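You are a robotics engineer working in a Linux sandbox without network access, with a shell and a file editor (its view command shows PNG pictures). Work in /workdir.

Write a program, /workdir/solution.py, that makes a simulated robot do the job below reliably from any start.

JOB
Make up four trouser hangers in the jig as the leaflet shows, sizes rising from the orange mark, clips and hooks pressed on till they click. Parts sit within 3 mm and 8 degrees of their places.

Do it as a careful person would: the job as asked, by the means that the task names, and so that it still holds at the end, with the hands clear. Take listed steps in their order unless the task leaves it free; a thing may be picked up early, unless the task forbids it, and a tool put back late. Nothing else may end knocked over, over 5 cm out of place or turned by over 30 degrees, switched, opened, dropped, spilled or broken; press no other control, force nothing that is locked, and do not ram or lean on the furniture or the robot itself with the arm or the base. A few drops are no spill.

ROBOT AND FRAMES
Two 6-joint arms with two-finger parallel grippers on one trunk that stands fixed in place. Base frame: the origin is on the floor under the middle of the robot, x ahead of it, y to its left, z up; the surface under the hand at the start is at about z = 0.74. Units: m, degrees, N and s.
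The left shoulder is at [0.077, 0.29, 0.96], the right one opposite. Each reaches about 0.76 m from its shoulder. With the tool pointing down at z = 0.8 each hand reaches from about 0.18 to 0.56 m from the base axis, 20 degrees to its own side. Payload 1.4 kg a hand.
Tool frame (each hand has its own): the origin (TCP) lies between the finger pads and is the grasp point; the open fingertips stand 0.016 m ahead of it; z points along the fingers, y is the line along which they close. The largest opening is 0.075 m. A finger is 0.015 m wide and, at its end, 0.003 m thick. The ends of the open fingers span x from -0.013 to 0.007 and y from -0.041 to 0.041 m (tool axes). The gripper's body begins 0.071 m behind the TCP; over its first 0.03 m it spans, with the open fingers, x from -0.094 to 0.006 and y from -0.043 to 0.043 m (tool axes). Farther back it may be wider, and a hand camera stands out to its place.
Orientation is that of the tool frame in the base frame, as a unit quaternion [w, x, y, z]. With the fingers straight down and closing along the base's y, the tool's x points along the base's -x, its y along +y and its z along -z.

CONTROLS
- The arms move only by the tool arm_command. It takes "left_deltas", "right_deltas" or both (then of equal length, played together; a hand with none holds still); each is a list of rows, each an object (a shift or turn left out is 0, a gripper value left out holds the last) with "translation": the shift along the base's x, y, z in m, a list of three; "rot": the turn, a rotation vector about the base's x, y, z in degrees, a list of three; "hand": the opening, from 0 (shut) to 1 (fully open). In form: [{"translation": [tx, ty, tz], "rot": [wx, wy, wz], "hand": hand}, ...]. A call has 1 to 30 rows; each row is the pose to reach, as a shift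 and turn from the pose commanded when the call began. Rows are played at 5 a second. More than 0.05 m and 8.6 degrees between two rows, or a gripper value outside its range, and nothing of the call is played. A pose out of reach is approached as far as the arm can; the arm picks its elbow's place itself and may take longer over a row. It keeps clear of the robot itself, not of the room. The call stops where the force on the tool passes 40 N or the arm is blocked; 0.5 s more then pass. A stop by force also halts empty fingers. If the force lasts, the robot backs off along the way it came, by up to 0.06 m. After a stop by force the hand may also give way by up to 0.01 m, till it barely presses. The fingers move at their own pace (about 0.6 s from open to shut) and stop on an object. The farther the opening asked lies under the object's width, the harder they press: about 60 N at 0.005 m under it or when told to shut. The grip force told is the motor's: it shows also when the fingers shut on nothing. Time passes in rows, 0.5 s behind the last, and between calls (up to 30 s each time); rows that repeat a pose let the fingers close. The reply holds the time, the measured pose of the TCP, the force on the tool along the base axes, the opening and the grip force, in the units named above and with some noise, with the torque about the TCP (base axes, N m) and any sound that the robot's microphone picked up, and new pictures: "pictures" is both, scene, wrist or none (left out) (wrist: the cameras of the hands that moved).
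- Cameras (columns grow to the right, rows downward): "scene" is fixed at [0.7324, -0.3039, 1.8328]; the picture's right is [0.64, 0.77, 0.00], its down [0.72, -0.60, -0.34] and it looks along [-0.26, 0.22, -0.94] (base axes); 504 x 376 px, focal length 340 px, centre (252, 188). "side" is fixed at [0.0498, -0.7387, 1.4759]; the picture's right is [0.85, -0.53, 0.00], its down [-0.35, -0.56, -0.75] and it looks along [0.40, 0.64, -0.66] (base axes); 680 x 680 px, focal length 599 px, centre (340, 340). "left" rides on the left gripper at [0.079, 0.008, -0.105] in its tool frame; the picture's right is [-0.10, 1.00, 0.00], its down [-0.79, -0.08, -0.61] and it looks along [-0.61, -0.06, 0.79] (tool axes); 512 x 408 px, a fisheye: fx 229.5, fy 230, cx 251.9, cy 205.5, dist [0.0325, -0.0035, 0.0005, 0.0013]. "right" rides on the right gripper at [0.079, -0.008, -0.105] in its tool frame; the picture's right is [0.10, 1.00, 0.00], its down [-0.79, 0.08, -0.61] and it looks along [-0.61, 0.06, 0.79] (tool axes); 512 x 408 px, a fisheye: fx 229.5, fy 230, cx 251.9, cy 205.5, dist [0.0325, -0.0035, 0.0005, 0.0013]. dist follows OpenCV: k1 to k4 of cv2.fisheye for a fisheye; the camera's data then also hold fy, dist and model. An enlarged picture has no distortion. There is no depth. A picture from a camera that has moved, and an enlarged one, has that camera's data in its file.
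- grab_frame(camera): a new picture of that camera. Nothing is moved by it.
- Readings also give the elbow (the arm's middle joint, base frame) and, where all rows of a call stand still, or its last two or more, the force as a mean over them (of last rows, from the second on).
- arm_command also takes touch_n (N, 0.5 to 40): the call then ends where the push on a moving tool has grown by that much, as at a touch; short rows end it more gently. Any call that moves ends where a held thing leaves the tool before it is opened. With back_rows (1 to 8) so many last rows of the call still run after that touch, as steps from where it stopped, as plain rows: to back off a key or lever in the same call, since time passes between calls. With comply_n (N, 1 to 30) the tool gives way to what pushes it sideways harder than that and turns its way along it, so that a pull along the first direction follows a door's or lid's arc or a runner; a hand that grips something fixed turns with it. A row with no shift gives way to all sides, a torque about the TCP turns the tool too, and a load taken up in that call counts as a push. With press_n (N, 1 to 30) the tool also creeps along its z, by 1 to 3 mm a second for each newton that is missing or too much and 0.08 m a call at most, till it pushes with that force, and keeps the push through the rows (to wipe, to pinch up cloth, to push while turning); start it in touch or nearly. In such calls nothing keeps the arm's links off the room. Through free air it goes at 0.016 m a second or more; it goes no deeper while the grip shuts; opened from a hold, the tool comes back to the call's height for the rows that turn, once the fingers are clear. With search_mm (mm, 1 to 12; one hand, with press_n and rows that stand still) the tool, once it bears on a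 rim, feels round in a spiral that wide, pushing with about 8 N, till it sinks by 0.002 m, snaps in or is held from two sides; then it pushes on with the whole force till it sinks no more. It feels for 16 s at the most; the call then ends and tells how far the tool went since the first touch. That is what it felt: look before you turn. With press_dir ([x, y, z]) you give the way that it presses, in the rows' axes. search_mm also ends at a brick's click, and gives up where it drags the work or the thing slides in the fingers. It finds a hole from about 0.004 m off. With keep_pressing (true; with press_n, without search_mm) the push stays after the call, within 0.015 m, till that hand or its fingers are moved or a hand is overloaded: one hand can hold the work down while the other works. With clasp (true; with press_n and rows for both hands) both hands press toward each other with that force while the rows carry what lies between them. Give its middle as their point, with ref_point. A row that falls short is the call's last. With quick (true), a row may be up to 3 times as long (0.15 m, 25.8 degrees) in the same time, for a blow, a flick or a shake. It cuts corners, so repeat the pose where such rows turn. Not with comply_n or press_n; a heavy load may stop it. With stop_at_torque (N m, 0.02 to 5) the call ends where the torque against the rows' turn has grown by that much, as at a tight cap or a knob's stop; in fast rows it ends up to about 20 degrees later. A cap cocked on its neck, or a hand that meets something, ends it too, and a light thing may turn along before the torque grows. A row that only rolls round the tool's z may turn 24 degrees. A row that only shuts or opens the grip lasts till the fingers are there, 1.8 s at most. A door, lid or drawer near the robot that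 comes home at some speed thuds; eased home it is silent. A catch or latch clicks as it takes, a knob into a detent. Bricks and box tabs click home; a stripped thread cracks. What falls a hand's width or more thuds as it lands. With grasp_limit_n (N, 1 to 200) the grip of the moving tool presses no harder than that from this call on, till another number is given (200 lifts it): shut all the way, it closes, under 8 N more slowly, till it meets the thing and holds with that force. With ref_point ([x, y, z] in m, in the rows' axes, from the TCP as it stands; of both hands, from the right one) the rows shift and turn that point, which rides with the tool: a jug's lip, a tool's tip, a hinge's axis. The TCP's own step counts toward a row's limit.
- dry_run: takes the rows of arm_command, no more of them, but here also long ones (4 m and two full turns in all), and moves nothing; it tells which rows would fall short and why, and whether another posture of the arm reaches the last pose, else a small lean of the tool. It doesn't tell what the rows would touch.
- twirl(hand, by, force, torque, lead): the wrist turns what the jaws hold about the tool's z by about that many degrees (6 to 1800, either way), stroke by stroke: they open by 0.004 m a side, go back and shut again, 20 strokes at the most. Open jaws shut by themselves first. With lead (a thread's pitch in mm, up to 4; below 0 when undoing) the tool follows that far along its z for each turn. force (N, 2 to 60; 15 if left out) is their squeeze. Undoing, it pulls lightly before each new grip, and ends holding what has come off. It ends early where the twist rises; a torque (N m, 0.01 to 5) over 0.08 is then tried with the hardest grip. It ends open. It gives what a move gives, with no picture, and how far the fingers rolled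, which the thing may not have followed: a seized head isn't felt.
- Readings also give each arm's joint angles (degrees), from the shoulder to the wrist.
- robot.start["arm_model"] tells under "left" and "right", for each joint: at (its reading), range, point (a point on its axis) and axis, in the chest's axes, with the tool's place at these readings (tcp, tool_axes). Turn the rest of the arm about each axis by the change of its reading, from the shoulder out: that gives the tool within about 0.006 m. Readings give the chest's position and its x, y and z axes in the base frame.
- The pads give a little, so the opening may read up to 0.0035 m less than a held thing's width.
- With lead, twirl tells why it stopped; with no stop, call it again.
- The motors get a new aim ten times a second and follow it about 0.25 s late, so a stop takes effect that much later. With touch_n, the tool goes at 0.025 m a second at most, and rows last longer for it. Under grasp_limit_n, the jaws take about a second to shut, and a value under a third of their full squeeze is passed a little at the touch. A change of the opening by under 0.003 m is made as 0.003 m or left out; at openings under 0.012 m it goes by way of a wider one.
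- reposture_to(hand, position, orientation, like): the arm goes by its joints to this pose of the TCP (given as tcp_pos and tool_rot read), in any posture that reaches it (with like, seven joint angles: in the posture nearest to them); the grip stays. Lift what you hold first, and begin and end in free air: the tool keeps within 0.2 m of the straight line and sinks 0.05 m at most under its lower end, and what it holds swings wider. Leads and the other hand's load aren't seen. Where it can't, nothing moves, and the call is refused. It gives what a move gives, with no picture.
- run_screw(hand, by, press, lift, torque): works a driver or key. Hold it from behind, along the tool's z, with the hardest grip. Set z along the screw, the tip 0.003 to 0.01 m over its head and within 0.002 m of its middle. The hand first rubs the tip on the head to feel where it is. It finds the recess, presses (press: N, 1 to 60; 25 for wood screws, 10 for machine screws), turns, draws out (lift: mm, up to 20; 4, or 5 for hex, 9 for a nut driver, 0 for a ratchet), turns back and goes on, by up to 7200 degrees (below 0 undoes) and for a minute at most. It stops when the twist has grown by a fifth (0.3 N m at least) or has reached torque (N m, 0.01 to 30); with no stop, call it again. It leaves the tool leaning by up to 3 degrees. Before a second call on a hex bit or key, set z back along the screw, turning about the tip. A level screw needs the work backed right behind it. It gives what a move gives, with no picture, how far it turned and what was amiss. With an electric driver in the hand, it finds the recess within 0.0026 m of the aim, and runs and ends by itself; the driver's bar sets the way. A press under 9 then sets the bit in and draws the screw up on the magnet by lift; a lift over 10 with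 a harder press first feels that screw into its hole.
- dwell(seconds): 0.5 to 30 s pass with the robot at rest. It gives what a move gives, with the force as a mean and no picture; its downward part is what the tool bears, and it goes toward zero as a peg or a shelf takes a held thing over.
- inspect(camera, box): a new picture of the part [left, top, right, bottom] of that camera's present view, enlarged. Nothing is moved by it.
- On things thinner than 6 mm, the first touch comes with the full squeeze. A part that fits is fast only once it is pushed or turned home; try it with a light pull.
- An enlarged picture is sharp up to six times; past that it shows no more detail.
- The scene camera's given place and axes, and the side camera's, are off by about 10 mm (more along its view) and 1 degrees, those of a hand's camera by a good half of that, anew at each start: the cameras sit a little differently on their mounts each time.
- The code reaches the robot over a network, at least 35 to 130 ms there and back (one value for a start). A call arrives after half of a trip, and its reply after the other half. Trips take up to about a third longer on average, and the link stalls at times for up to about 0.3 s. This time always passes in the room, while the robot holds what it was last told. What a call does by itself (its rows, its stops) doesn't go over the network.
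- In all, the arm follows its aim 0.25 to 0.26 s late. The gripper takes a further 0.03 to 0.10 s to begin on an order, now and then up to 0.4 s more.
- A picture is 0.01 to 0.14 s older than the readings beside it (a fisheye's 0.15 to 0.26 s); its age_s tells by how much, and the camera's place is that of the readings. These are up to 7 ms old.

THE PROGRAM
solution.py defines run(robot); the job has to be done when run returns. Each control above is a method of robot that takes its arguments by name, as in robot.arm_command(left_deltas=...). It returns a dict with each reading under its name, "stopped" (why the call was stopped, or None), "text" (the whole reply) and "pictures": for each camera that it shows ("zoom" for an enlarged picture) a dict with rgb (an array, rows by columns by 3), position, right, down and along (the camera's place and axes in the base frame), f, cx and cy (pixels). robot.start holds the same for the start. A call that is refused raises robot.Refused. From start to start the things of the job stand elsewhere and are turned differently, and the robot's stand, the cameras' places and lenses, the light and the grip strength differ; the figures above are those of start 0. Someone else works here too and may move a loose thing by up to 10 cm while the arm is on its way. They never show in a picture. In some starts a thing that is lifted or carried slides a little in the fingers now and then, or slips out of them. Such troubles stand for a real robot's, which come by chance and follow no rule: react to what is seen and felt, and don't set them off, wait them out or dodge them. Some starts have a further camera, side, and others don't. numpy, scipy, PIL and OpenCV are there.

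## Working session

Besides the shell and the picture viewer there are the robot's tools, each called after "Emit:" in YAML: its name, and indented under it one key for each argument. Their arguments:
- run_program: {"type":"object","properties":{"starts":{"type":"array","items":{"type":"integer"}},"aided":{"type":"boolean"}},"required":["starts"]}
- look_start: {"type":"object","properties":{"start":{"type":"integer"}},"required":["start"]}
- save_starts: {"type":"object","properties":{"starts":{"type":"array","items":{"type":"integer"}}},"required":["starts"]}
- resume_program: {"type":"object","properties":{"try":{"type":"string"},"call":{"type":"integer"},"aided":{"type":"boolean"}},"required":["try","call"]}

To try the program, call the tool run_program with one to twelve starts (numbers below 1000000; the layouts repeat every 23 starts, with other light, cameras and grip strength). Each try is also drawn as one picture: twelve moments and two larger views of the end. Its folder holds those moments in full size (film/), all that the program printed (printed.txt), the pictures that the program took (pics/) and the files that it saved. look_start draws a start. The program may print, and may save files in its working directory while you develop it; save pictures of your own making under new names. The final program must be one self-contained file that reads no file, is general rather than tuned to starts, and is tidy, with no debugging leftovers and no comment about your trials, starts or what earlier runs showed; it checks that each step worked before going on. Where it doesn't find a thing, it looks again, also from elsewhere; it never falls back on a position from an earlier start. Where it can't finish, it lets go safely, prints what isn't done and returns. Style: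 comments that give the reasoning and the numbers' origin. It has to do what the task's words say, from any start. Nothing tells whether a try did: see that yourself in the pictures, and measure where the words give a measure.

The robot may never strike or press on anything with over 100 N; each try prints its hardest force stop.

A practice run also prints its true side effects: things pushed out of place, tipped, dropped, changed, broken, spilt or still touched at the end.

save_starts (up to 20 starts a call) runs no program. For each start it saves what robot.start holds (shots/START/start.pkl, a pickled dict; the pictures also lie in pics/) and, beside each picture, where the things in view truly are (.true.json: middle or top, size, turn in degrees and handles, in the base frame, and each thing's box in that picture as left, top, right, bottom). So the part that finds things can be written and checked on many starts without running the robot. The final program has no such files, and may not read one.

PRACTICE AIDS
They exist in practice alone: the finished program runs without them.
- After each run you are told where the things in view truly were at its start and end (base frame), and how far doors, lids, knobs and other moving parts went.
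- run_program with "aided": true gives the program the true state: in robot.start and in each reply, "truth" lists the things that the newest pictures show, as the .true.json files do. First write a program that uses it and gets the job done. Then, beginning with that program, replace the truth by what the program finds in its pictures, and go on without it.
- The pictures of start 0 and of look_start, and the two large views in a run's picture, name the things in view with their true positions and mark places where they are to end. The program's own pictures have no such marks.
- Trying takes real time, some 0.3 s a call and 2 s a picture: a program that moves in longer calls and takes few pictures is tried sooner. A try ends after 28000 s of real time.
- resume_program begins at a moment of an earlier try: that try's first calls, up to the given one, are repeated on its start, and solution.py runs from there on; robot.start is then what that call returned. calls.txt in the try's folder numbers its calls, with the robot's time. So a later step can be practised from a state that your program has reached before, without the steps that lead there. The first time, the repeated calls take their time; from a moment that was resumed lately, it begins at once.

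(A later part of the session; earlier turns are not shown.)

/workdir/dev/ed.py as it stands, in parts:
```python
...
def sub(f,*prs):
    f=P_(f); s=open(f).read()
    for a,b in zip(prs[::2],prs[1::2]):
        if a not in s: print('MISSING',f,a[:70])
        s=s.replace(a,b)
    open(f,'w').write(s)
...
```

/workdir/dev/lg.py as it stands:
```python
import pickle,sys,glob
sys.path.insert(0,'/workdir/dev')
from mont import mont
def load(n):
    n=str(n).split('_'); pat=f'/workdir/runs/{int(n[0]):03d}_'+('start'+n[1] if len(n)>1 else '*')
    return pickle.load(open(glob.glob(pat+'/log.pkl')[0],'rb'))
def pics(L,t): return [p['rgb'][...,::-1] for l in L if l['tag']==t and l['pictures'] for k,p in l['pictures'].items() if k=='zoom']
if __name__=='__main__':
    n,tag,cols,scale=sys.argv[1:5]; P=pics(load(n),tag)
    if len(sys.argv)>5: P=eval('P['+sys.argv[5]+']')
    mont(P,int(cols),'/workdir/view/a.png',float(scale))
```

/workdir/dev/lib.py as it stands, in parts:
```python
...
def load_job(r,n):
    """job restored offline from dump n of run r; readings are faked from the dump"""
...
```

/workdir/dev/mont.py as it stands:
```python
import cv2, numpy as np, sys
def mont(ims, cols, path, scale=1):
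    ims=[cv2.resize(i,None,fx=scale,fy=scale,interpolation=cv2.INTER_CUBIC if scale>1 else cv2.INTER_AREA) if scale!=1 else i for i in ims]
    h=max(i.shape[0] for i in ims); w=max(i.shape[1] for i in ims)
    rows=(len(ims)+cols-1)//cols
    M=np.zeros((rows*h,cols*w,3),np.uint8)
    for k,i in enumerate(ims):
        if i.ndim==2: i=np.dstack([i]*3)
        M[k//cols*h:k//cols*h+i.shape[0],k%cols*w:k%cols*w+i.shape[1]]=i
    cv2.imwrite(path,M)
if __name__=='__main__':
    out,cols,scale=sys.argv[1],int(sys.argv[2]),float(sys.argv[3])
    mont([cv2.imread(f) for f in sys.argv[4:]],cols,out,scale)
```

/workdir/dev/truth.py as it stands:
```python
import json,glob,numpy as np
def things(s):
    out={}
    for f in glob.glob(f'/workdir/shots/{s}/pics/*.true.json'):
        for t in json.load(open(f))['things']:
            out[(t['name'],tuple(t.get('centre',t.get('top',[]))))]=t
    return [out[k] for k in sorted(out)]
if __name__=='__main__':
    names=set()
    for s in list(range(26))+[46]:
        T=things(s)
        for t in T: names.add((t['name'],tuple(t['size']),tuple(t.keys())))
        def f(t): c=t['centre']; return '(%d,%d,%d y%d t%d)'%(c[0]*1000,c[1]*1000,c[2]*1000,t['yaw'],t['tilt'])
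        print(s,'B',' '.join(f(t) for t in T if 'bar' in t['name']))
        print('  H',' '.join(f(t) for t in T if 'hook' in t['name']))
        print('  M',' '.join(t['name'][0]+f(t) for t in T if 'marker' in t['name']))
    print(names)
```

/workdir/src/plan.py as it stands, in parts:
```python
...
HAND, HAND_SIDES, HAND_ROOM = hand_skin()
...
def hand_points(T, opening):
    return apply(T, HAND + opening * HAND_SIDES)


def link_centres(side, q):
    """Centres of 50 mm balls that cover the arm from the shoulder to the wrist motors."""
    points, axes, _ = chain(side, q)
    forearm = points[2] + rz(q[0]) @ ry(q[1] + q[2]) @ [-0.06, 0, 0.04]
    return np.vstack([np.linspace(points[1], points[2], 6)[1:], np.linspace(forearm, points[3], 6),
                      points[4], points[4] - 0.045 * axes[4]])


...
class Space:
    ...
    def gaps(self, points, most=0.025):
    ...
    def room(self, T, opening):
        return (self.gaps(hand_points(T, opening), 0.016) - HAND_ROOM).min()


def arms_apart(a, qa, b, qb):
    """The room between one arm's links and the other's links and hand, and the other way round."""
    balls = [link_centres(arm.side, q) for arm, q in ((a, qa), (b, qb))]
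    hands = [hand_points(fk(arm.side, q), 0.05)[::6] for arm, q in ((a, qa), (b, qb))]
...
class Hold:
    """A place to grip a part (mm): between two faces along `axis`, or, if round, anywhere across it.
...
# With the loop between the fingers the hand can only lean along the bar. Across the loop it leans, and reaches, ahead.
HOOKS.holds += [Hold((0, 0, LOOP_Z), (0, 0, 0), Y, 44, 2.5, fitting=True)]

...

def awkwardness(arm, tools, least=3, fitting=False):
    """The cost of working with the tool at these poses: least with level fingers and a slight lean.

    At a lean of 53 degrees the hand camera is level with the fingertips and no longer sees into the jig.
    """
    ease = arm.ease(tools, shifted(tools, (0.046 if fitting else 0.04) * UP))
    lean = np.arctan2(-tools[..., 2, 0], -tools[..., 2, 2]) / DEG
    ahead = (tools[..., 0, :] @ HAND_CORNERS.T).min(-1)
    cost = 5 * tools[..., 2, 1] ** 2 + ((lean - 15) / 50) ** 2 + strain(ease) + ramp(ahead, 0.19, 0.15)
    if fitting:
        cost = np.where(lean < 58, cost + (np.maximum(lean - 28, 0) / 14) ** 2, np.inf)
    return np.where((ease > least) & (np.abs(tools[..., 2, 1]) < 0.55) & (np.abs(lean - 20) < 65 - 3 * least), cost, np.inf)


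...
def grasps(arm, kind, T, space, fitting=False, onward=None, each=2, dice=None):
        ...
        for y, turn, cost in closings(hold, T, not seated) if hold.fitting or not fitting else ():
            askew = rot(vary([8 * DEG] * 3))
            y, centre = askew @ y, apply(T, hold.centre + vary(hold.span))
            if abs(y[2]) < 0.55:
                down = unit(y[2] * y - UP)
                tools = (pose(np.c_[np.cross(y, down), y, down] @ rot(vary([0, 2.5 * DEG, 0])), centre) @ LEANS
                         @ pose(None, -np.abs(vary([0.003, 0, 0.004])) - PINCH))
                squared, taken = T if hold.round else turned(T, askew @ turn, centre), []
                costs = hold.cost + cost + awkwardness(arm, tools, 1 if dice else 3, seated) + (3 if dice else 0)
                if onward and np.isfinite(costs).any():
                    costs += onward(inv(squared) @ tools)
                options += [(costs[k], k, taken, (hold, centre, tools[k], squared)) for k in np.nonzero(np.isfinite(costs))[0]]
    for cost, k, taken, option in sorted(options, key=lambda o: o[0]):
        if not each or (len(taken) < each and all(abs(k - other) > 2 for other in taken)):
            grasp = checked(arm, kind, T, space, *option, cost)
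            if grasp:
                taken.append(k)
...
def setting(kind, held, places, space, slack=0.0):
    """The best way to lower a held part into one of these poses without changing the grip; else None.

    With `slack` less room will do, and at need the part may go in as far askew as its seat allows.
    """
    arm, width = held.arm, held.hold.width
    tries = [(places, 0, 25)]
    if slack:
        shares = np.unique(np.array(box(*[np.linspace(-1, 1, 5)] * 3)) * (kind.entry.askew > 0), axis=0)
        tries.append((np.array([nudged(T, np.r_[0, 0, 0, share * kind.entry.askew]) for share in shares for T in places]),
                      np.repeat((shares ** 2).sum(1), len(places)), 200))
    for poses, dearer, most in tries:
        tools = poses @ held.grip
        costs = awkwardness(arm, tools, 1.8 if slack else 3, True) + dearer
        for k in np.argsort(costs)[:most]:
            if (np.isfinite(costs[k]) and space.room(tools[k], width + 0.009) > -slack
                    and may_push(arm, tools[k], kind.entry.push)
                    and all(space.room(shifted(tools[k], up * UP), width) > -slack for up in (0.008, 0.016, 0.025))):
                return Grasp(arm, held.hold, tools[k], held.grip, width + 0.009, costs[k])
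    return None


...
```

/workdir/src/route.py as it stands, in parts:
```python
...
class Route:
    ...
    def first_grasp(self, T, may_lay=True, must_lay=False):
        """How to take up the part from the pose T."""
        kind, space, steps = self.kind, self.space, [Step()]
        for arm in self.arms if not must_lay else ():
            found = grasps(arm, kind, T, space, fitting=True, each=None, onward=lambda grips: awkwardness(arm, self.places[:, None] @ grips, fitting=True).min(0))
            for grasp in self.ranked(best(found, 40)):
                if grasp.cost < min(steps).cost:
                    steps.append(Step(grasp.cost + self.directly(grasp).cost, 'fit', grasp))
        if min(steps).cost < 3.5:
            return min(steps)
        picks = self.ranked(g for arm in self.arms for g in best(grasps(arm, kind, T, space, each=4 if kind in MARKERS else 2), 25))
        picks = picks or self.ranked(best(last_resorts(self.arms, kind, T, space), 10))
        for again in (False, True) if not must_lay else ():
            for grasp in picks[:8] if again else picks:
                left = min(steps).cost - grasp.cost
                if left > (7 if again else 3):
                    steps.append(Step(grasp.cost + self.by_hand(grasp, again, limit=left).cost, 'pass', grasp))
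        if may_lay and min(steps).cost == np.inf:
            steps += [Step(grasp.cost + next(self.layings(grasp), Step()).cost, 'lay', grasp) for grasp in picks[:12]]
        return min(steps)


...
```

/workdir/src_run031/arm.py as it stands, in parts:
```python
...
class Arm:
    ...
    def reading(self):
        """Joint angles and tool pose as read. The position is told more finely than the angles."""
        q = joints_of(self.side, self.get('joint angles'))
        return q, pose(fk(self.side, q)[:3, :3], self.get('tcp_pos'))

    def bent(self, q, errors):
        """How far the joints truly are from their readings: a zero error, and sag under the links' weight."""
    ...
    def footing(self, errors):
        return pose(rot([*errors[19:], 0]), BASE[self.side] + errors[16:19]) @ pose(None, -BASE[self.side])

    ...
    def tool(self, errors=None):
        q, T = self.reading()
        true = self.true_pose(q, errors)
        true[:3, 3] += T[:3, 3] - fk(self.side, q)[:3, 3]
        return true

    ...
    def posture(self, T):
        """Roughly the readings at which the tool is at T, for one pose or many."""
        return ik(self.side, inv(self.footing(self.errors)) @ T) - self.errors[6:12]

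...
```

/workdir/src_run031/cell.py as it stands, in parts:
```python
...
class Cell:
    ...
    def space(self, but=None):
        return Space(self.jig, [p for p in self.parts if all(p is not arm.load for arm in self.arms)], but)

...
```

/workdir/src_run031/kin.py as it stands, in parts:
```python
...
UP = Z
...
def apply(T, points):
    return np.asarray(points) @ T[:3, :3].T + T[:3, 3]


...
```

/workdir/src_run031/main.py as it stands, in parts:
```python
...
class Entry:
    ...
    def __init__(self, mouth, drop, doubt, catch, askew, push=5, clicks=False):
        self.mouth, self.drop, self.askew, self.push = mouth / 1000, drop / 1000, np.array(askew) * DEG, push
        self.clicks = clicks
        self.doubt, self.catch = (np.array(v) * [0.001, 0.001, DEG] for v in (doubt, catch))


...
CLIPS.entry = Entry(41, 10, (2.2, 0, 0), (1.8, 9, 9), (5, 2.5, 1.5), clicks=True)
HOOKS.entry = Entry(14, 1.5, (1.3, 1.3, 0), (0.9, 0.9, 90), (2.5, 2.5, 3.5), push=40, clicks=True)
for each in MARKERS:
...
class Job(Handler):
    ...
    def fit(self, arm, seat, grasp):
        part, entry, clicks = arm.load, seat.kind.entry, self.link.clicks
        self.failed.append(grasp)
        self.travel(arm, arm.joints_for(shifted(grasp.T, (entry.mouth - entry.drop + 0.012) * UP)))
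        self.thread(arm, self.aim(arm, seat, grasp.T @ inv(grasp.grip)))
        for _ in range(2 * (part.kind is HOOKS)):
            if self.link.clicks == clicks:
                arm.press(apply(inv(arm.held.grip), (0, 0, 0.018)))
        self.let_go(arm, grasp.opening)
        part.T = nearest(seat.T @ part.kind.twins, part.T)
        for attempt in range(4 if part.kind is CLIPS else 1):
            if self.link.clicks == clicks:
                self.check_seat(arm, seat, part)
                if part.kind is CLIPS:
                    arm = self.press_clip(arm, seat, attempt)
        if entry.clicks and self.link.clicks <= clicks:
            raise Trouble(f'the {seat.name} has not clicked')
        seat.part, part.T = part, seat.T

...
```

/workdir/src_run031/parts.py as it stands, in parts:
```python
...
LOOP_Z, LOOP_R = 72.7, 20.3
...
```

```bash
cd /workdir; cat dev/ed.py dev/lib.py dev/f4.py exp/dbg.py build.sh
```

```text
import sys; sys.tracebacklimit=0
def P_(f): return '/workdir/'+(f if '.' in f else f'src/{f}.py')
def sub(f,*prs):
    f=P_(f); s=open(f).read()
    for a,b in zip(prs[::2],prs[1::2]):
        if a not in s: print('MISSING',f,a[:70])
        s=s.replace(a,b)
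    open(f,'w').write(s)
def between(f,a,b,new):
    f=P_(f); s=open(f).read(); i=s.index(a); j=s.index(b,i+1) if b else len(s); open(f,'w').write(s[:i]+new+s[j:])
import sys,time,pickle,glob
sys.path.insert(0,'/workdir/dev')
from lg import *
from truth import things
import os
for _f in 'kin fit parts arm survey plan route cell job main'.split():
    if os.path.exists(f'/workdir/src/{_f}.py'): exec(compile(open(f'/workdir/src/{_f}.py').read(),_f+'.py','exec'))
np.set_printoptions(precision=2,suppress=True,linewidth=170)
U=np.array([1000,1000,1000,57.3,57.3,57.3])
def draw(v,things,gamma=.7,most=900,scale=1):
    im=np.ascontiguousarray((255*(v.raw[...,::-1].clip(0,255)/255)**gamma).astype(np.uint8))
    if scale!=1: im=cv2.resize(im,None,fx=scale,fy=scale,interpolation=cv2.INTER_CUBIC)
    for t in things:
        P,o,ol,_=v.edges(t,most)
        for u,k in zip((v.project(P)+.5)*scale,ol): im[int(u[1]),int(u[0])]=(0,0,255) if k else (0,255,0)
    return im
SH=dict(JIG=JIG,BAR=BAR,CLIP=CLIP,MARKER=MARKER,HOOK=HOOK,F0=FINGERS[0],F1=FINGERS[1],PALM=PALM)
def rundir(r):
    a,b=r.split('_'); return glob.glob(f'/workdir/runs/{int(a):03d}_*start{b}')[0]
def unpack(t):
    K={k.name:k for k in KINDS}; o=Part(K[t[1]],t[2],t[3]) if t[1] else Thing(SH.get(t[0]),t[2],t[3]); o.prior0=t[4]; return o
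def replay(r,n):
    d=pickle.load(open(f'{rundir(r)}/v{n:03d}.pkl','rb'))
    v=View(dict(rgb=cv2.imdecode(d['jpg'],1),f=d['f'],cx=d['centre'][0]+.5,cy=d['centre'][1]+.5),d['T'])
    v.screens=[unpack(t) for t in d['screens'] if t[0]]; v.things=[unpack(t) for t in d['things']]; v.balance=d['balance']; v.name=d['name']; v.id=f'{r}:{n}'; return v
def replays(runs,names=None,kind=None):
    for r in runs:
        for f in sorted(glob.glob(rundir(r)+'/v*.pkl')):
            d=pickle.load(open(f,'rb'))
            if (not names or d['name'] in names) and (not kind or (d['things'] and kind in (d['things'][0][1] or ''))): yield replay(r,int(f[-7:-4]))
from mont import mont
def load_job(r,n):
    """job restored offline from dump n of run r; readings are faked from the dump"""
    import types
    d=pickle.load(open(f'{rundir(r)}/d{n:04d}.pkl','rb')); st={}
    for s,q,g in zip(('left','right'),d['q'],d['gaps']):
        sg=-1 if s=='left' else 1; a=q/DEG
        st[s+'_joint angles']=[sg*a[0],a[1],0,a[2],a[3],sg*a[4]+90,sg*a[5]]; st[s+'_tcp_pos']=fk(s,q)[:3,3]; st[s+'_finger_gap']=g
    src=open('/workdir/exp/dbg.py').read(); exec(src[src.index('def restore'):src.index('def final_look')],globals())
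    job=restore(types.SimpleNamespace(start=st),d); return job,job.seats[d['seat']]
_s=open('/workdir/exp/dbg.py').read(); exec(_s[_s.index('def desc'):_s.index('_call=')])
import json
def hand_views(r,job,lo,hi):
    """calibrated views of the program's own zoom pictures, by picture file number"""
    for f in sorted(glob.glob(rundir(r)+'/pics/*_zoom.json'),key=lambda f:int(os.path.basename(f).split('_')[0])):
        n=int(os.path.basename(f).split('_')[0])
        if lo<=n<=hi:
            p=json.load(open(f)); p['rgb']=cv2.imread(f[:-4]+'png')[...,::-1].copy(); C=camera_pose(p)
            o=[]
            for a in job.arms:
                T=C@inv(a.nominal_mount); q=ik(a.side,T)
                if leeway(q)>-3 and p.get('camera',a.side)==a.side: o.append((a,q))
            for a,q in o:
                v=View(p,a.true_pose(q)@a.mount(),spread(1,.25)); v.screens=a.hand_things(a.true_pose(q)); v.balance=a.balance; v.n=n; v.arm=a; yield v
__name__='x'; exec(open('/workdir/dev/p1.py').read())
say=lambda *a,**k:0
_s=open('/workdir/exp/dbg.py').read(); exec(_s[_s.index('def desc'):_s.index('_call=')])
import multiprocessing as mp
def one(a):
    jx,jy=a
    J=pose(None,(jx,jy,.749)); job=Job(R_); job.jig,job.seats=J,seats_of(J)
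    job.parts=[]
    for s in job.seats[:16]:
        s.part=Part(s.kind,s.T); job.parts.append(s.part)
    seat=job.seats[16]; o=''; t0=time.time()
    for y,yaw in((-.14,0),(.14,100),(-.25,200)):
        p=Part(HOOKS,J@pose(rz(yaw*DEG)@ON_FACE,(-.155,y,0))@pose(None,-HOOKS.centre)); p.let_rest(J); job.parts.append(p)
        r=job.route(p,seat); st=r.first_grasp(p.T); o+=' %s%.1f'%(st.what,st.cost); job.parts.pop()
    return '%.3f %.3f L%d R%d'%(jx,jy,*[len(v) for v in r.finals.values()])+o+' '+' '.join(desc(v[0])[-12:] for v in r.finals.values() if v)+' t%d'%(time.time()-t0)
for a in [(jx,jy) for jx in eval(sys.argv[1]) for jy in (-.135,-.085,-.035,.015,.065,.115,.165)]: print(one(a),flush=True)


import re, pickle, time, traceback, sys
NP=[0]; CALLS=[0]; T00=time.time(); KEEP=[]
np.set_printoptions(precision=1,suppress=True,linewidth=170,legacy='1.25')
U=np.array([1000,1000,1000,57.3,57.3,57.3])
def who():
    f=sys._getframe(2); n=[]
    while f and len(n)<2:
        if f.f_code.co_name not in('refit','watch'): n.append(f.f_code.co_name)
        f=f.f_back
    return {'check_grip':'held','pick':'pre','hand_over':'offer','aim':'target','fit':'after'}.get(n[0],n[0])
def say(*a,tag=0):
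    if tag==1: a=(who(),)+a[1:]
    if tag==2: a=a+('<'.join(f.name for f in traceback.extract_tb(a[1].__traceback__)[::-1]),)
    with open('out.txt','a') as f: f.write(f'c{CALLS[0]} p{NP[0]+1} '+' '.join(' '.join(str(x) for x in a).split()).replace('[ ','[').replace(' ]',']').replace('. ',' ').replace('.]',']').replace(', ',' ')+'\n')
def desc(g):
    h=f"{g.arm.side[0].upper()} hold{np.round(g.hold.centre*1000)} w{g.hold.width*1000:.0f}"
    if g.T is None: return h
    T=g.T; return h+' y%d l%d t%d'%(math.atan2(-T[0,1],T[1,1])/DEG,math.atan2(-T[2,0],-T[2,2])/DEG,math.asin(T[2,1])/DEG)
_call=Link.call
def _logged(s,name,**k):
    r=_call(s,name,**k); CALLS[0]+=1
    extra=[t for t in r['text'].split('\n') if t and not t.startswith(('left_','right_','chest','time','left joints','right joints')) and 'times; it' not in t and 'stops so far' not in t and 'since the first touch' not in t and 'it sank and bears' not in t and 'hardest press' not in t]
    if extra and name not in('grab_frame','dry_run'): say('  !',re.sub(r'hand out of reach, approached as far as the arm can: |rows? [-0-9, ]+:?|the arm would |; the commanded pose.*|\(the readings are from.*','',str(extra))[:200])
    return r
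Link.call=_logged
def shot(v,things,name):
    NP[0]+=1; name=name or who()
    names={id(v):k for k,v in dict(JIG=JIG,BAR=BAR,CLIP=CLIP,MARKER=MARKER,HOOK=HOOK,F0=FINGERS[0],F1=FINGERS[1],PALM=PALM).items()}
    pack=lambda t:(names.get(id(t.shape)),getattr(getattr(t,'kind',None),'name',None),t.T.copy(),t.cov.copy(),getattr(t,'prior',None))
    pickle.dump(dict(name=name,call=CALLS[0],jpg=cv2.imencode('.jpg',v.raw.clip(0,255).astype(np.uint8),[1,97,cv2.IMWRITE_JPEG_SAMPLING_FACTOR,cv2.IMWRITE_JPEG_SAMPLING_FACTOR_444])[1],T=v.T,f=v.f,centre=v.centre,things=[pack(t) for t in things],screens=[pack(t) for t in v.screens if t not in things],balance=getattr(v,'balance',None)),open(f'v{NP[0]:03d}.pkl','wb'))
def dump(job,seat):
    ix=lambda p:job.parts.index(p) if p in job.parts else None
    pickle.dump(dict(jig=job.jig,scene=job.scene,floor=job.floor,parts=[(p.kind.name,{k:v for k,v in vars(p).items() if k not in('kind','shape','prior')}) for p in job.parts],
        seat=job.seats.index(seat),seats=[ix(s.part) for s in job.seats],q=[a.reading()[0] for a in job.arms],gaps=[a.get('finger_gap') for a in job.arms],
        lenses={c:{**{k:v for k,v in p.items() if k!='rgb'},'shape':p['rgb'].shape} for c,p in job.link.lenses.items()},
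        arms=[({k:v for k,v in vars(a).items() if k not in('link','load','held')},a.load and (ix(a.load),a.load.kind.holds.index(a.held.hold),a.held.T,a.held.grip,a.held.opening)) for a in job.arms]),open(f'd{CALLS[0]:04d}.pkl','wb'))
def restore(robot,d):
    robot.start['pictures']={c:{**p,'rgb':np.zeros(p['shape'],np.uint8)} for c,p in d['lenses'].items()}
    job=Job(robot); K={k.name:k for k in KINDS}; job.jig,job.scene,job.floor=d['jig'],d['scene'],d['floor']
    for n,v in d['parts']: p=Part(K[n],v['T']); vars(p).update(v); job.parts.append(p)
    job.seats=seats_of(job.jig)
    for s,i in zip(job.seats,d['seats']): s.part=None if i is None else job.parts[i]
    for a,(v,h) in zip(job.arms,d['arms']):
        vars(a).update(v)
        if h: a.load=job.parts[h[0]]; a.held=Grasp(a,a.load.kind.holds[h[1]],*h[2:],0)
    return job
def final_look(job):
    p=job.link.enlarge('scene',job.scene,apply(job.jig,box((-.115,.115),(-.13,.13),(0,.15))),.01)
    shot(View(p,job.scene),[],'end')
if 'run' in globals(): main=run
def resumed(robot,upto=20):
    job=restore(robot,STATE)
    job.seats=job.seats[:upto]; job.fill_seats(); say('in place',job.hangers_in_place())
    job.leave(); final_look(job)
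def run(robot):
    try: main(robot)
    except Exception: say('CRASH',traceback.format_exc()); print('CRASH')
    pickle.dump(KEEP,open('keep.pkl','wb'))
    say('END real %d s cpu %d s'%(time.time()-T00,time.process_time()))
#!/bin/bash
cd /workdir; F=$(ls src/{kin,fit,parts,arm,survey,plan,route,cell,job,main}.py 2>/dev/null >/dev/null; for n in kin fit parts arm survey plan route cell job main; do [ -f src/$n.py ] && echo src/$n.py; done)
if [ "$1" = final ]; then cat $F | grep -v '#D$' > solution.py; else cat $F exp/dbg.py $1 > solution.py; fi
python3 -c "import ast;ast.parse(open('solution.py').read())"
```

```bash
cd /workdir; sed -n 175,322p src/survey.py; cat src/parts.py
```

```text
# Clips and hooks may also stand in their holders on the board.
CLIPS.stands = [pose(None, (x / 1000, y / 1000, 0)) for x, y in PEGS]
HOOKS.stands = [pose(rz(yaw * DEG), (x / 1000, y / 1000, 0.002)) for x, y in SOCKETS for yaw in range(0, 360, 30)]


def table_balance(top, jig):
    """Channel gains that make the table just beside the board grey."""
    local = apply(inv(jig), top.ground[::4, ::4])
    outside = np.maximum(np.abs(local[..., 0] + 0.02) - 0.17, np.abs(local[..., 1]) - 0.43)
    colours = top.rgb[::4, ::4][(outside > 0.01) & (outside < 0.035) & top.covered[::4, ::4]] + 1
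    return np.median(colours[:, 1:2] / colours, axis=0)


def skin(pieces, spacing):
    """Points all over the faces of convex pieces, about so far apart."""
    points = []
    for corners in pieces:
        for triangle in corners[ConvexHull(corners).simplices]:
            sides = np.linalg.norm(np.roll(triangle, 1, 0) - np.roll(triangle, 2, 0), axis=1)
            a, b, c = np.roll(triangle, -np.argmax(sides), 0)
            u, v = np.meshgrid(*(np.linspace(0, 1, int(np.linalg.norm(p - a) / spacing * 1.3) + 2) for p in (b, c)))
            points.append(a + np.c_[u.ravel(), v.ravel()][(u + v).ravel() < 1.0001] @ [b - a, c - a])
    points = np.vstack([*pieces, *points])
    return points[np.unique(np.rint(points / spacing) @ [1, 1e4, 1e8], return_index=True)[1]]


for each in KINDS:
    each.skin = skin(each.shape.pieces, 0.0015)
    each.coarse = skin(each.shape.pieces, 0.004)


class Part(Thing):
    def __init__(self, kind, T, cov=None):
        super().__init__(kind.shape, T, cov)
        self.kind, self.score, self.hidden, self.troubles = kind, 0.0, 0.0, 0

    def centre(self):
        return apply(self.T, self.kind.centre)

    def doubt(self, mm, degrees, axes=np.eye(3), pivot=None):
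        """Set the covariance from a doubt about the place of the centre (or a pivot) and the turn about it."""
        lever = np.eye(6)
        lever[:3, 3:] = np.cross(np.eye(3), self.T[:3, 3] - (self.centre() if pivot is None else pivot)).T
        self.cov = lever @ spread(mm, degrees, axes) @ lever.T

    def let_rest(self, jig):
        """Tilt and lower the part as its weight would, on the ground under it."""
        centre = self.centre()
        points = apply(self.T, self.kind.coarse)
        slopes = np.linspace(-1, 1, 25) * np.abs(np.linspace(-1, 1, 25)) * 0.3
        slopes = np.array([(a, b) for a in slopes for b in slopes])
        lift = ((ground(jig, points) - points[:, 2]) - slopes @ (points - centre)[:, :2].T).max(1)
        k = np.argmin(lift + 0.001 * np.linalg.norm(slopes, axis=1))
        self.T = pose(rot([slopes[k, 1], -slopes[k, 0], 0]), centre + [0, 0, lift[k]]) @ pose(None, -centre) @ self.T

    def likeness(self, balance):
        """A function that tells how well the colours within and beyond an edge suit this part's outline."""
        def coloured(inside, outside):
            # Gloss pales a marker's colour toward its rim, so only the change across the edge counts.
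            change = sum(w * (a - b) for w, a, b in zip(self.kind.hue, tints(inside), tints(outside)))
            return 0.1 + 0.9 * ramp(change, -0.02, 0.1)

        def grey(inside, outside):
            within, beyond = (colour_share(self.kind.name, rgb * balance) for rgb in (inside, outside))
            return 0.1 + 0.9 * ramp(within - beyond, -0.5, 0) * ramp(within, 0, 0.5)

        return darker_inside if self.shape is CLIP else coloured if self.shape is MARKER else grey

    def match(self, view):
        """Fit the part to a hand camera's picture. A true fit scores 0.4 to 0.7, with its inner edges counted in."""
        fit = Fit(self)
        self.score = (fit.observe(view, self, self.likeness(view.balance), need=0.2) + fit.support) / 2
        return self

    def adopt(self, fitted, view):
        self.T, self.cov, self.score = fitted.T, fitted.cov, fitted.score
        if self.shape is MARKER and print_upright(view, self) < -0.1:
            say('NOTE flipped', self.kind.name)  #D
            self.T = self.flipped()

    def flipped(self):
        return turned(self.T, rot(math.pi * self.T[:3, 0]), apply(self.T, (0, 0, 0.028 if self.shape is CLIP else 0.008)))


def label(size):
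    """The print on a third of a marker's wall, unrolled at 4 pixels a millimetre: a digit and a Y, 8 mm high."""
    band = np.zeros((56, 92), np.float32)
    for sign, left, width in ((str(size), 0, 24), ('Y', 26, 29)):
        big = cv2.putText(np.zeros((140, 140), np.uint8), sign, (20, 115), cv2.FONT_HERSHEY_SIMPLEX, 4, 255, 4)
        big = cv2.dilate(big, np.ones((11, 11), np.uint8))
        x, y, w, h = cv2.boundingRect(big)
        band[12:44, left:left + width] = cv2.resize(big[y:y + h, x:x + w], (width, 32), interpolation=cv2.INTER_AREA)
    return cv2.GaussianBlur(np.tile(band, 3), (0, 0), 1)


for each, size, hue in zip(MARKERS, (2, 4, 6, 8), ((-0.3, 1), (-1, 0.3), (-0.7, -0.7), (1, -0.2))):
    each.label, each.hue = label(size), hue


def print_upright(view, marker):
    """Some 0.2 to 0.4 if a marker's print is the way up that it is thought to be, as much below zero if it is not."""
    eye = apply(inv(marker.T), view.T[:3, 3]) - marker.kind.centre
    if abs(unit(eye)[2]) > 0.88:
        return 0.0
    turn, z = np.meshgrid(math.atan2(eye[1], eye[0]) + np.arange(-44, 44) / 44, np.arange(55.5, 8, -1) / 4000)
    points = apply(marker.T, np.dstack([0.011 * np.cos(turn), 0.011 * np.sin(turn), z]))
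    if view.hidden(points[::4, ::4].reshape(-1, 3)).mean() > 0.2 or not view.inside(view.project(points)).all():
        return 0.0
    light = np.log(view.sample(view.raw, view.project(points)) + 6)
    # The print is black on yellow and white on the other colours.
    ink = -light.max(2) if marker.kind is MARKERS[0] else light.min(2)
    ink = (ink - np.percentile(ink, 10, axis=0)).astype(np.float32)
    up, down = (cv2.matchTemplate(marker.kind.label, a.copy(), cv2.TM_CCOEFF_NORMED).max() for a in (ink, ink[::-1, ::-1]))
    return float(up - down) * (max(up, down) > 0.6)


def overlap(a, b):
    """The share of part a that takes the same place as part b. Heights, which are less sure, count little."""
    if np.linalg.norm(a.centre() - b.centre()) > 0.25:
        return 0
    first, second = (apply(p.T, p.kind.coarse) * [1, 1, 0.15] for p in (a, b))
    return np.mean(cKDTree(second).query(first)[0] < 0.003)


def find_parts(top, jig, wanted, allowed, most=30):
    """The parts of the wanted kinds that a view from above may show, the likeliest first."""
    found = []
    for kind in wanted:
        for score, T in candidates(top, kind, allowed, 4 if kind.count == 1 else most):
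            part = Part(kind, T)
            seen = part.centre()
            part.let_rest(jig)
            sight = seen - top.T[:3, 3]
            part.T[:2, 3] += sight[:2] * (part.centre()[2] - seen[2]) / sight[2]
            part.doubt((2, 2, 1), (1, 1, 1) if kind is BARS else (4, 4, 3))
            part.score = math.sqrt(score * Fit(part).observe(top, part, part.likeness(top.balance), need=0.2))
            found.append(part)
        for T in kind.stands:
            part = Part(kind, jig @ T, spread((2, 2, 1), (1.5, 1.5, 10)))
            if top.inside(top.project(apply(part.T, kind.shape.corners))).all():
                part.score = 0.85 * Fit(part).observe(top, part, part.likeness(top.balance), need=0.2)
                found.append(part)
    kept = []
    for part in sorted(found, key=lambda p: -p.score):
        if all(overlap(part, other) < 0.2 for other in kept):
            kept.append(part)
    return kept


# ---------------------------------------------------------------- the parts, in mm
def jig_pieces():
    pieces = [box((-115, 115), (-130, 130), (0, 4)), box((-115.2, -101), (-70, 70), (0, 4.3))]
    gaps = [-118.85, -90, -30, 30, 90, 118.85]
    for s in (-1, 1):
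        pieces.append(box((-115, 115), (s * 110, s * 130), (4, 41)))
        pieces.append([(x, s * y, z) for x in (-115, 115)
                       for y, z in ((120.6, 41), (130, 41), (130, 52), (122.7, 52), (120.6, 48.6))])
        pieces += [box((a + 3.85, b - 3.85), (s * 110, s * 120.6), (41, 48.6))
                   + box((a + 5.85, b - 5.85), (s * 110, s * 120.6), (52,)) for a, b in zip(gaps, gaps[1:])]
    return pieces


SOCKETS = [(95, 187 + 66 * k) for k in range(4)]
PEGS = [(x, -190 - 62 * k) for x in (-55, -135) for k in range(4)]


def board_pieces():
    """The board that the jig is fixed to, with its holders for hooks, clips and bars."""
    return ([box((-190, 150), (-430, 430), (-10, 0))]
            + [lathe([(r, 0), (r, z)], 16, at) for at in SOCKETS for r, z in ((7.8, 15.7), (2.6, 16))]
            + [box((x - 3, x + 3), (y - 12, y + 12), (0, 18)) for x, y in PEGS]
            + [box((x + s * 4.5, x + s * 9.5), (y - 5.5, y + 5.5), (0, 10))
               for x in range(-145, 12, 52) for y in (245, 335) for s in (-1, 1)])


def bar_pieces(sides=24):
    bumps = [[(x, s * at + y, z) for x in (-3.6, 3.6) for y, z in ((-3.5, 17.5), (0, 22.5), (3.5, 17.5))]
             for s in (-1, 1) for at in (60.5, 89.5)]
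    return [box((-3.45, 3.45), (-119.8, 119.8), (0.7, 17.5)), lathe([(10, 3.7), (10, 21.1)], sides),
            lathe([(5.9, 21.1), (5.9, 38)], sides), lathe([(2.5, 37), (2.5, 38.25)], 12)] + bumps


def clip_pieces():
    pieces = [box((-8.1, 8.1), (-11, 11), (41, 45))]
    for s in (-1, 1):
        for profile in (((6, 0), (8.1, 0), (8.1, 41), (4, 41), (4, 4.4)), ((4.6, 45), (8.1, 45), (9.5, 55.7), (6.9, 56))):
            pieces.append([(s * x, y, z) for y in (-11, 11) for x, z in profile])
        pieces.append(box((s * 8.1, s * 8.7), (-4, 4), (20, 44)))
    return pieces


def marker_pieces(sides=24):
    return [lathe([(11, 0), (11, 16)], sides), lathe([(6.4, -0.25), (6.4, 16.25)], sides)]


LOOP_Z, LOOP_R = 72.7, 20.3
WIRE = np.array([(0, 30.3), (0, 45.9)] + [(-LOOP_R * math.cos(a), LOOP_Z + LOOP_R * math.sin(a))
                                        for a in np.linspace(-71, 200, 15) * DEG])


def hook_pieces(sides=24):
    runs = np.diff(WIRE, axis=0)
    runs /= np.linalg.norm(runs, axis=1)[:, None]
    mitres = np.vstack([runs[:1], runs]) + np.vstack([runs, runs[-1:]])
    mitres *= 2 / (mitres * mitres).sum(1)[:, None]
    rings = [[(a, y + b * v, z - b * u) for a, b, _ in lathe([(1.6, 0)], sides // 2)]
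             for (y, z), (u, v) in zip(WIRE, mitres)]
    return [lathe([(1.3, 0), (2, 1.2), (2, 14)], sides // 2), lathe([(7.5, 14), (7.5, 27.3), (3.8, 30.3)], sides)] + \
        [a + b for a, b in zip(rings, rings[1:])]


def finger_pieces(s):
    """The finger on side s of the tool, with its pad in the plane y = 0."""
    levels = [box((back, 7), (s * inner, s * outer), (z,)) for z, back, inner, outer in (
        (14.5, -5.5, 0, 2.9), (-11.4, -26.9, 0.5, 7.5), (-37.8, -51.4, 2.5, 17.9), (-53, -98, 3.5, 23), (-71, -98, 4, 24))]
    return [a + b for a, b in zip(levels, levels[1:])]


JIG, BAR, CLIP, MARKER, HOOK = (Shape(jig_pieces() + board_pieces(), 2.5), Shape(bar_pieces()), Shape(clip_pieces(), 0.8),
                                Shape(marker_pieces(), 0.7), Shape(hook_pieces(), fuzz=0.45))
# A clip's outline is nearly the same end for end: only its steel spring and its bridge tell which is the top.
CLIP.telltale = cKDTree(CLIP.points).query(CLIP.points * [1, 1, -1] + [0, 0, 0.056])[0] > 0.002
JIG_CORNERS = np.array(box((-115, 115), (-130, 130), (0, 52))) / 1000
FINGERS = [Shape(finger_pieces(s)) for s in (-1, 1)]
# The plate that the arms stand on, as it hides the table's near edge from the hand cameras.
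PLATE = Shape([box((-100, 175), (-480, 480), (790, 862))], 50)
PALM = Shape([box((-97, 7), (-44, 44), (-90, -64))], 6)
```

```bash
cd /workdir; python3 - <<'E'
exec(open('/workdir/dev/ed.py').read())
sub('plan',
"HOOKS.holds += [Hold((0, 0, LOOP_Z), (0, 0, 0), Y, 44, 2.5, fitting=True)]",
"# But so the hook can swing about the pinch, which makes this the last choice.\nHOOKS.holds += [Hold((0, 0, LOOP_Z), (0, 0, 0), Y, 44, 6, fitting=True)]",
"def awkwardness(arm, tools, least=3, fitting=False):","def awkwardness(arm, tools, least=3, entry=None):",
"    At a lean of 53 degrees the hand camera is level with the fingertips and no longer sees into the jig.",
"    With `entry` the work is to fit a part. At a lean of 53 degrees the hand camera is level with the fingertips and\n    no longer sees into the jig.",
"(0.046 if fitting else 0.04)","(entry.hover + 0.004 if entry else 0.04)",
"    if fitting:\n        cost = np.where(lean","    if entry:\n        cost = np.where(lean",
"1 if dice else 3, seated)","1 if dice else 3, seated and kind.entry)",
"1.8 if slack else 3, True)","1.8 if slack else 3, kind.entry)",
"""        return (self.gaps(hand_points(T, opening), 0.016) - HAND_ROOM).min()
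""","""        return (self.gaps(hand_points(T, opening), 0.016) - HAND_ROOM).min()

    def arm_room(self, arm, T):
        \"\"\"The room round the forearm and the wrist motors, which hang as low as the hooks when the hand leans.\"\"\"
        return self.tree.query(link_centres(arm.side, arm.posture(T))[8:], distance_upper_bound=0.1)[0].min() - 0.05
""")
sub('route',"grips, fitting=True)","grips, entry=kind.entry)")
sub('main',"(2.5, 2.5, 3.5), push=40","(2.5, 2.5, 4.5), push=40",
"        self.clicks = clicks\n","        self.hover, self.clicks = self.mouth - self.drop + 0.012, clicks\n",
"(entry.mouth - entry.drop + 0.012) * UP","entry.hover * UP")
E
sed -n 95,155p src/kin.py; grep -n "forearm\|leant" runs/032*/out.txt | head -5; ls runs/032*/d*.pkl | tr '\n' ' ' | sed 's#runs/032[^/]*/##g'
```

```text
# ---------------------------------------------------------------- the arms' geometry
# The links' lengths and the joints' ranges (less two degrees) are those of robot.start['arm_model'].
BASE = {'left': np.array([0.06, 0.3, 0.96]), 'right': np.array([0.06, -0.3, 0.96])}
LOW = np.array([-140, -88, 17, -88, -88, -118]) * DEG
HIGH = np.array([140, 118, 175, 88, 88, 118]) * DEG


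def joints_of(side, angles):
    """The six true joints among the seven that are read, counted alike for both arms."""
    s = -1 if side == 'left' else 1
    return np.array([s * angles[0], angles[1], angles[3], angles[4], s * (angles[5] - 90), s * angles[6]]) * DEG


def chain(side, q):
    """A point on each joint's axis, the axes, and the tool's pose."""
    R1 = rz(q[0])
    p2 = BASE[side] + R1 @ [0.02, 0, 0]
    p3 = p2 + R1 @ ry(q[1]) @ [0, 0, 0.264]
    p4 = p3 + R1 @ ry(q[1] + q[2]) @ [-0.06, 0, 0.245]
    R4 = R1 @ ry(q[1] + q[2] + q[3])
    p5 = p4 + R4 @ [0, 0, 0.074]
    R = R4 @ rx(q[4]) @ rz(q[5])
    return (np.array([BASE[side], p2, p3, p4, p5, p5]),
            np.array([R1[:, 2], R1[:, 1], R1[:, 1], R1[:, 1], R4[:, 0], R[:, 2]]),
            pose(R, p5 + R @ [0.044, 0, 0.1663]))


def fk(side, q):
    return chain(side, q)[2]


def ik(side, T):
    """The joint angles for one tool pose or an array of them; NaN where out of reach."""
    R = T[..., :3, :3]
    w = T[..., :3, 3] - R @ [0.044, 0, 0.1663] - BASE[side]
    head = np.arctan2(w[..., 1], w[..., 0])
    c, s = np.cos(head)[..., None], np.sin(head)[..., None]
    ahead, aside = c * R[..., 0, :] + s * R[..., 1, :], c * R[..., 1, :] - s * R[..., 0, :]
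    pitch = np.arctan2(ahead[..., 2], R[..., 2, 2]) % (2 * math.pi)
    r = np.hypot(w[..., 0], w[..., 1]) - 0.02 - 0.074 * np.sin(pitch)
    z = w[..., 2] - 0.074 * np.cos(pitch)
    upper, fore = 0.264, math.hypot(0.06, 0.245)
    bend = (r * r + z * z - upper ** 2 - fore ** 2) / (2 * upper * fore)
    bend = np.arccos(np.where(np.abs(bend) <= 1, bend, np.nan))
    shoulder = np.arctan2(r, z) - np.arctan2(fore * np.sin(bend), upper + fore * np.cos(bend))
    elbow = bend + math.atan2(0.06, 0.245)
    return np.stack([head, shoulder, elbow, pitch - shoulder - elbow, np.arcsin(np.clip(-aside[..., 2], -1, 1)),
                     np.arctan2(aside[..., 0], aside[..., 1])], -1)


def jacobian(side, q, point):
    points, axes, _ = chain(side, q)
    return np.cross(axes, point - points).T


def leeway(q):
    """How far postures are from the nearest joint limit, in degrees. A nearly straight elbow counts a quarter."""
    return np.nan_to_num(np.minimum((q - LOW) * [1, 1, 0.25, 1, 1, 1], HIGH - q).min(-1) / DEG, nan=-90)

94:c249 p42 ! ['the left forearm leant on something up to 24 N']
96:c251 p43 ! ['the left forearm leant on something up to 39 N' 'hardest press of base trunk or arm so far: 39 N']
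99:c253 p44 ! ['the left forearm leant on something up to 37 N' 'hardest press of base trunk or arm so far: 39 N']
100:c254 p44 ! ['the left forearm leant on something up to 39 N' 'hardest press of base trunk or arm so far: 39 N']
102:c255 p44 ! ['the left forearm leant on something up to 37 N' 'hardest press of base trunk or arm so far: 39 N']
d0000.pkl d0010.pkl d0021.pkl d0033.pkl d0066.pkl d0076.pkl d0080.pkl d0090.pkl d0101.pkl d0163.pkl d0225.pkl d0235.pkl d0246.pkl d0254.pkl d0257.pkl d0269.pkl d0344.pkl d0353.pkl d0357.pkl d0368.pkl d0379.pkl 
```

```bash
cd /workdir/dev; cat > ar1.py <<'E'
from lib import *
import lib
lib.say=lambda *a,**k:0
rows=[]
for d in sorted(glob.glob('/workdir/runs/03[12]_*')):
    r=str(int(os.path.basename(d)[:3]))+'_'+d.split('start')[-1]
    for f in sorted(glob.glob(d+'/d*.pkl')):
        n=int(f[-8:-4]); job,seat=load_job(r,n)
        if job.seats.index(seat)<8 and n%3: continue
        sp=job.space()
        for a in job.arms:
            b=link_centres(a.side,a.posture(a.tool()))[8:]
            dd=sp.tree.query(b)[0]
            b2=apply(a.footing(a.errors),link_centres(a.side,a.reading()[0]+a.bent(a.reading()[0],a.errors)))[8:]
            rows.append((dd.min(),r,n,a.side,int(dd.argmin()),seat.name,round(1000*sp.tree.query(b2)[0].min())))
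rows.sort()
print(len(rows))
for r in rows[:22]: print(round(r[0]*1000),*r[1:])
E
time python3 ar1.py
```

```text
1220
32 32_116 254 left 4 hook 2 32
40 31_122 865 right 3 hook 1 46
44 31_122 514 left 2 right clip 2 45
60 31_118 1020 left 3 hook 1 61
64 31_118 409 left 3 right clip 4 65
65 31_117 1052 right 3 hook 1 57
65 31_117 463 left 3 right clip 4 75
67 31_118 448 left 3 right clip 4 68
68 31_122 760 right 3 hook 3 64
72 31_118 429 left 3 right clip 4 73
72 31_118 384 left 3 right clip 4 73
77 31_130 861 right 3 hook 1 78
77 31_122 847 right 3 hook 1 83
77 31_118 442 left 3 right clip 4 78
78 31_122 805 right 3 hook 2 72
79 31_116 153 right 3 bar 1 101
80 31_122 857 right 3 hook 1 82
81 31_122 894 right 3 hook 1 79
84 31_120 403 right 4 right clip 4 87
85 31_113 861 right 3 hook 2 81
86 31_117 1045 right 3 hook 1 68
86 31_109 810 right 3 hook 1 88
real	0m15.834s
user	0m13.589s
sys	0m0.961s
```

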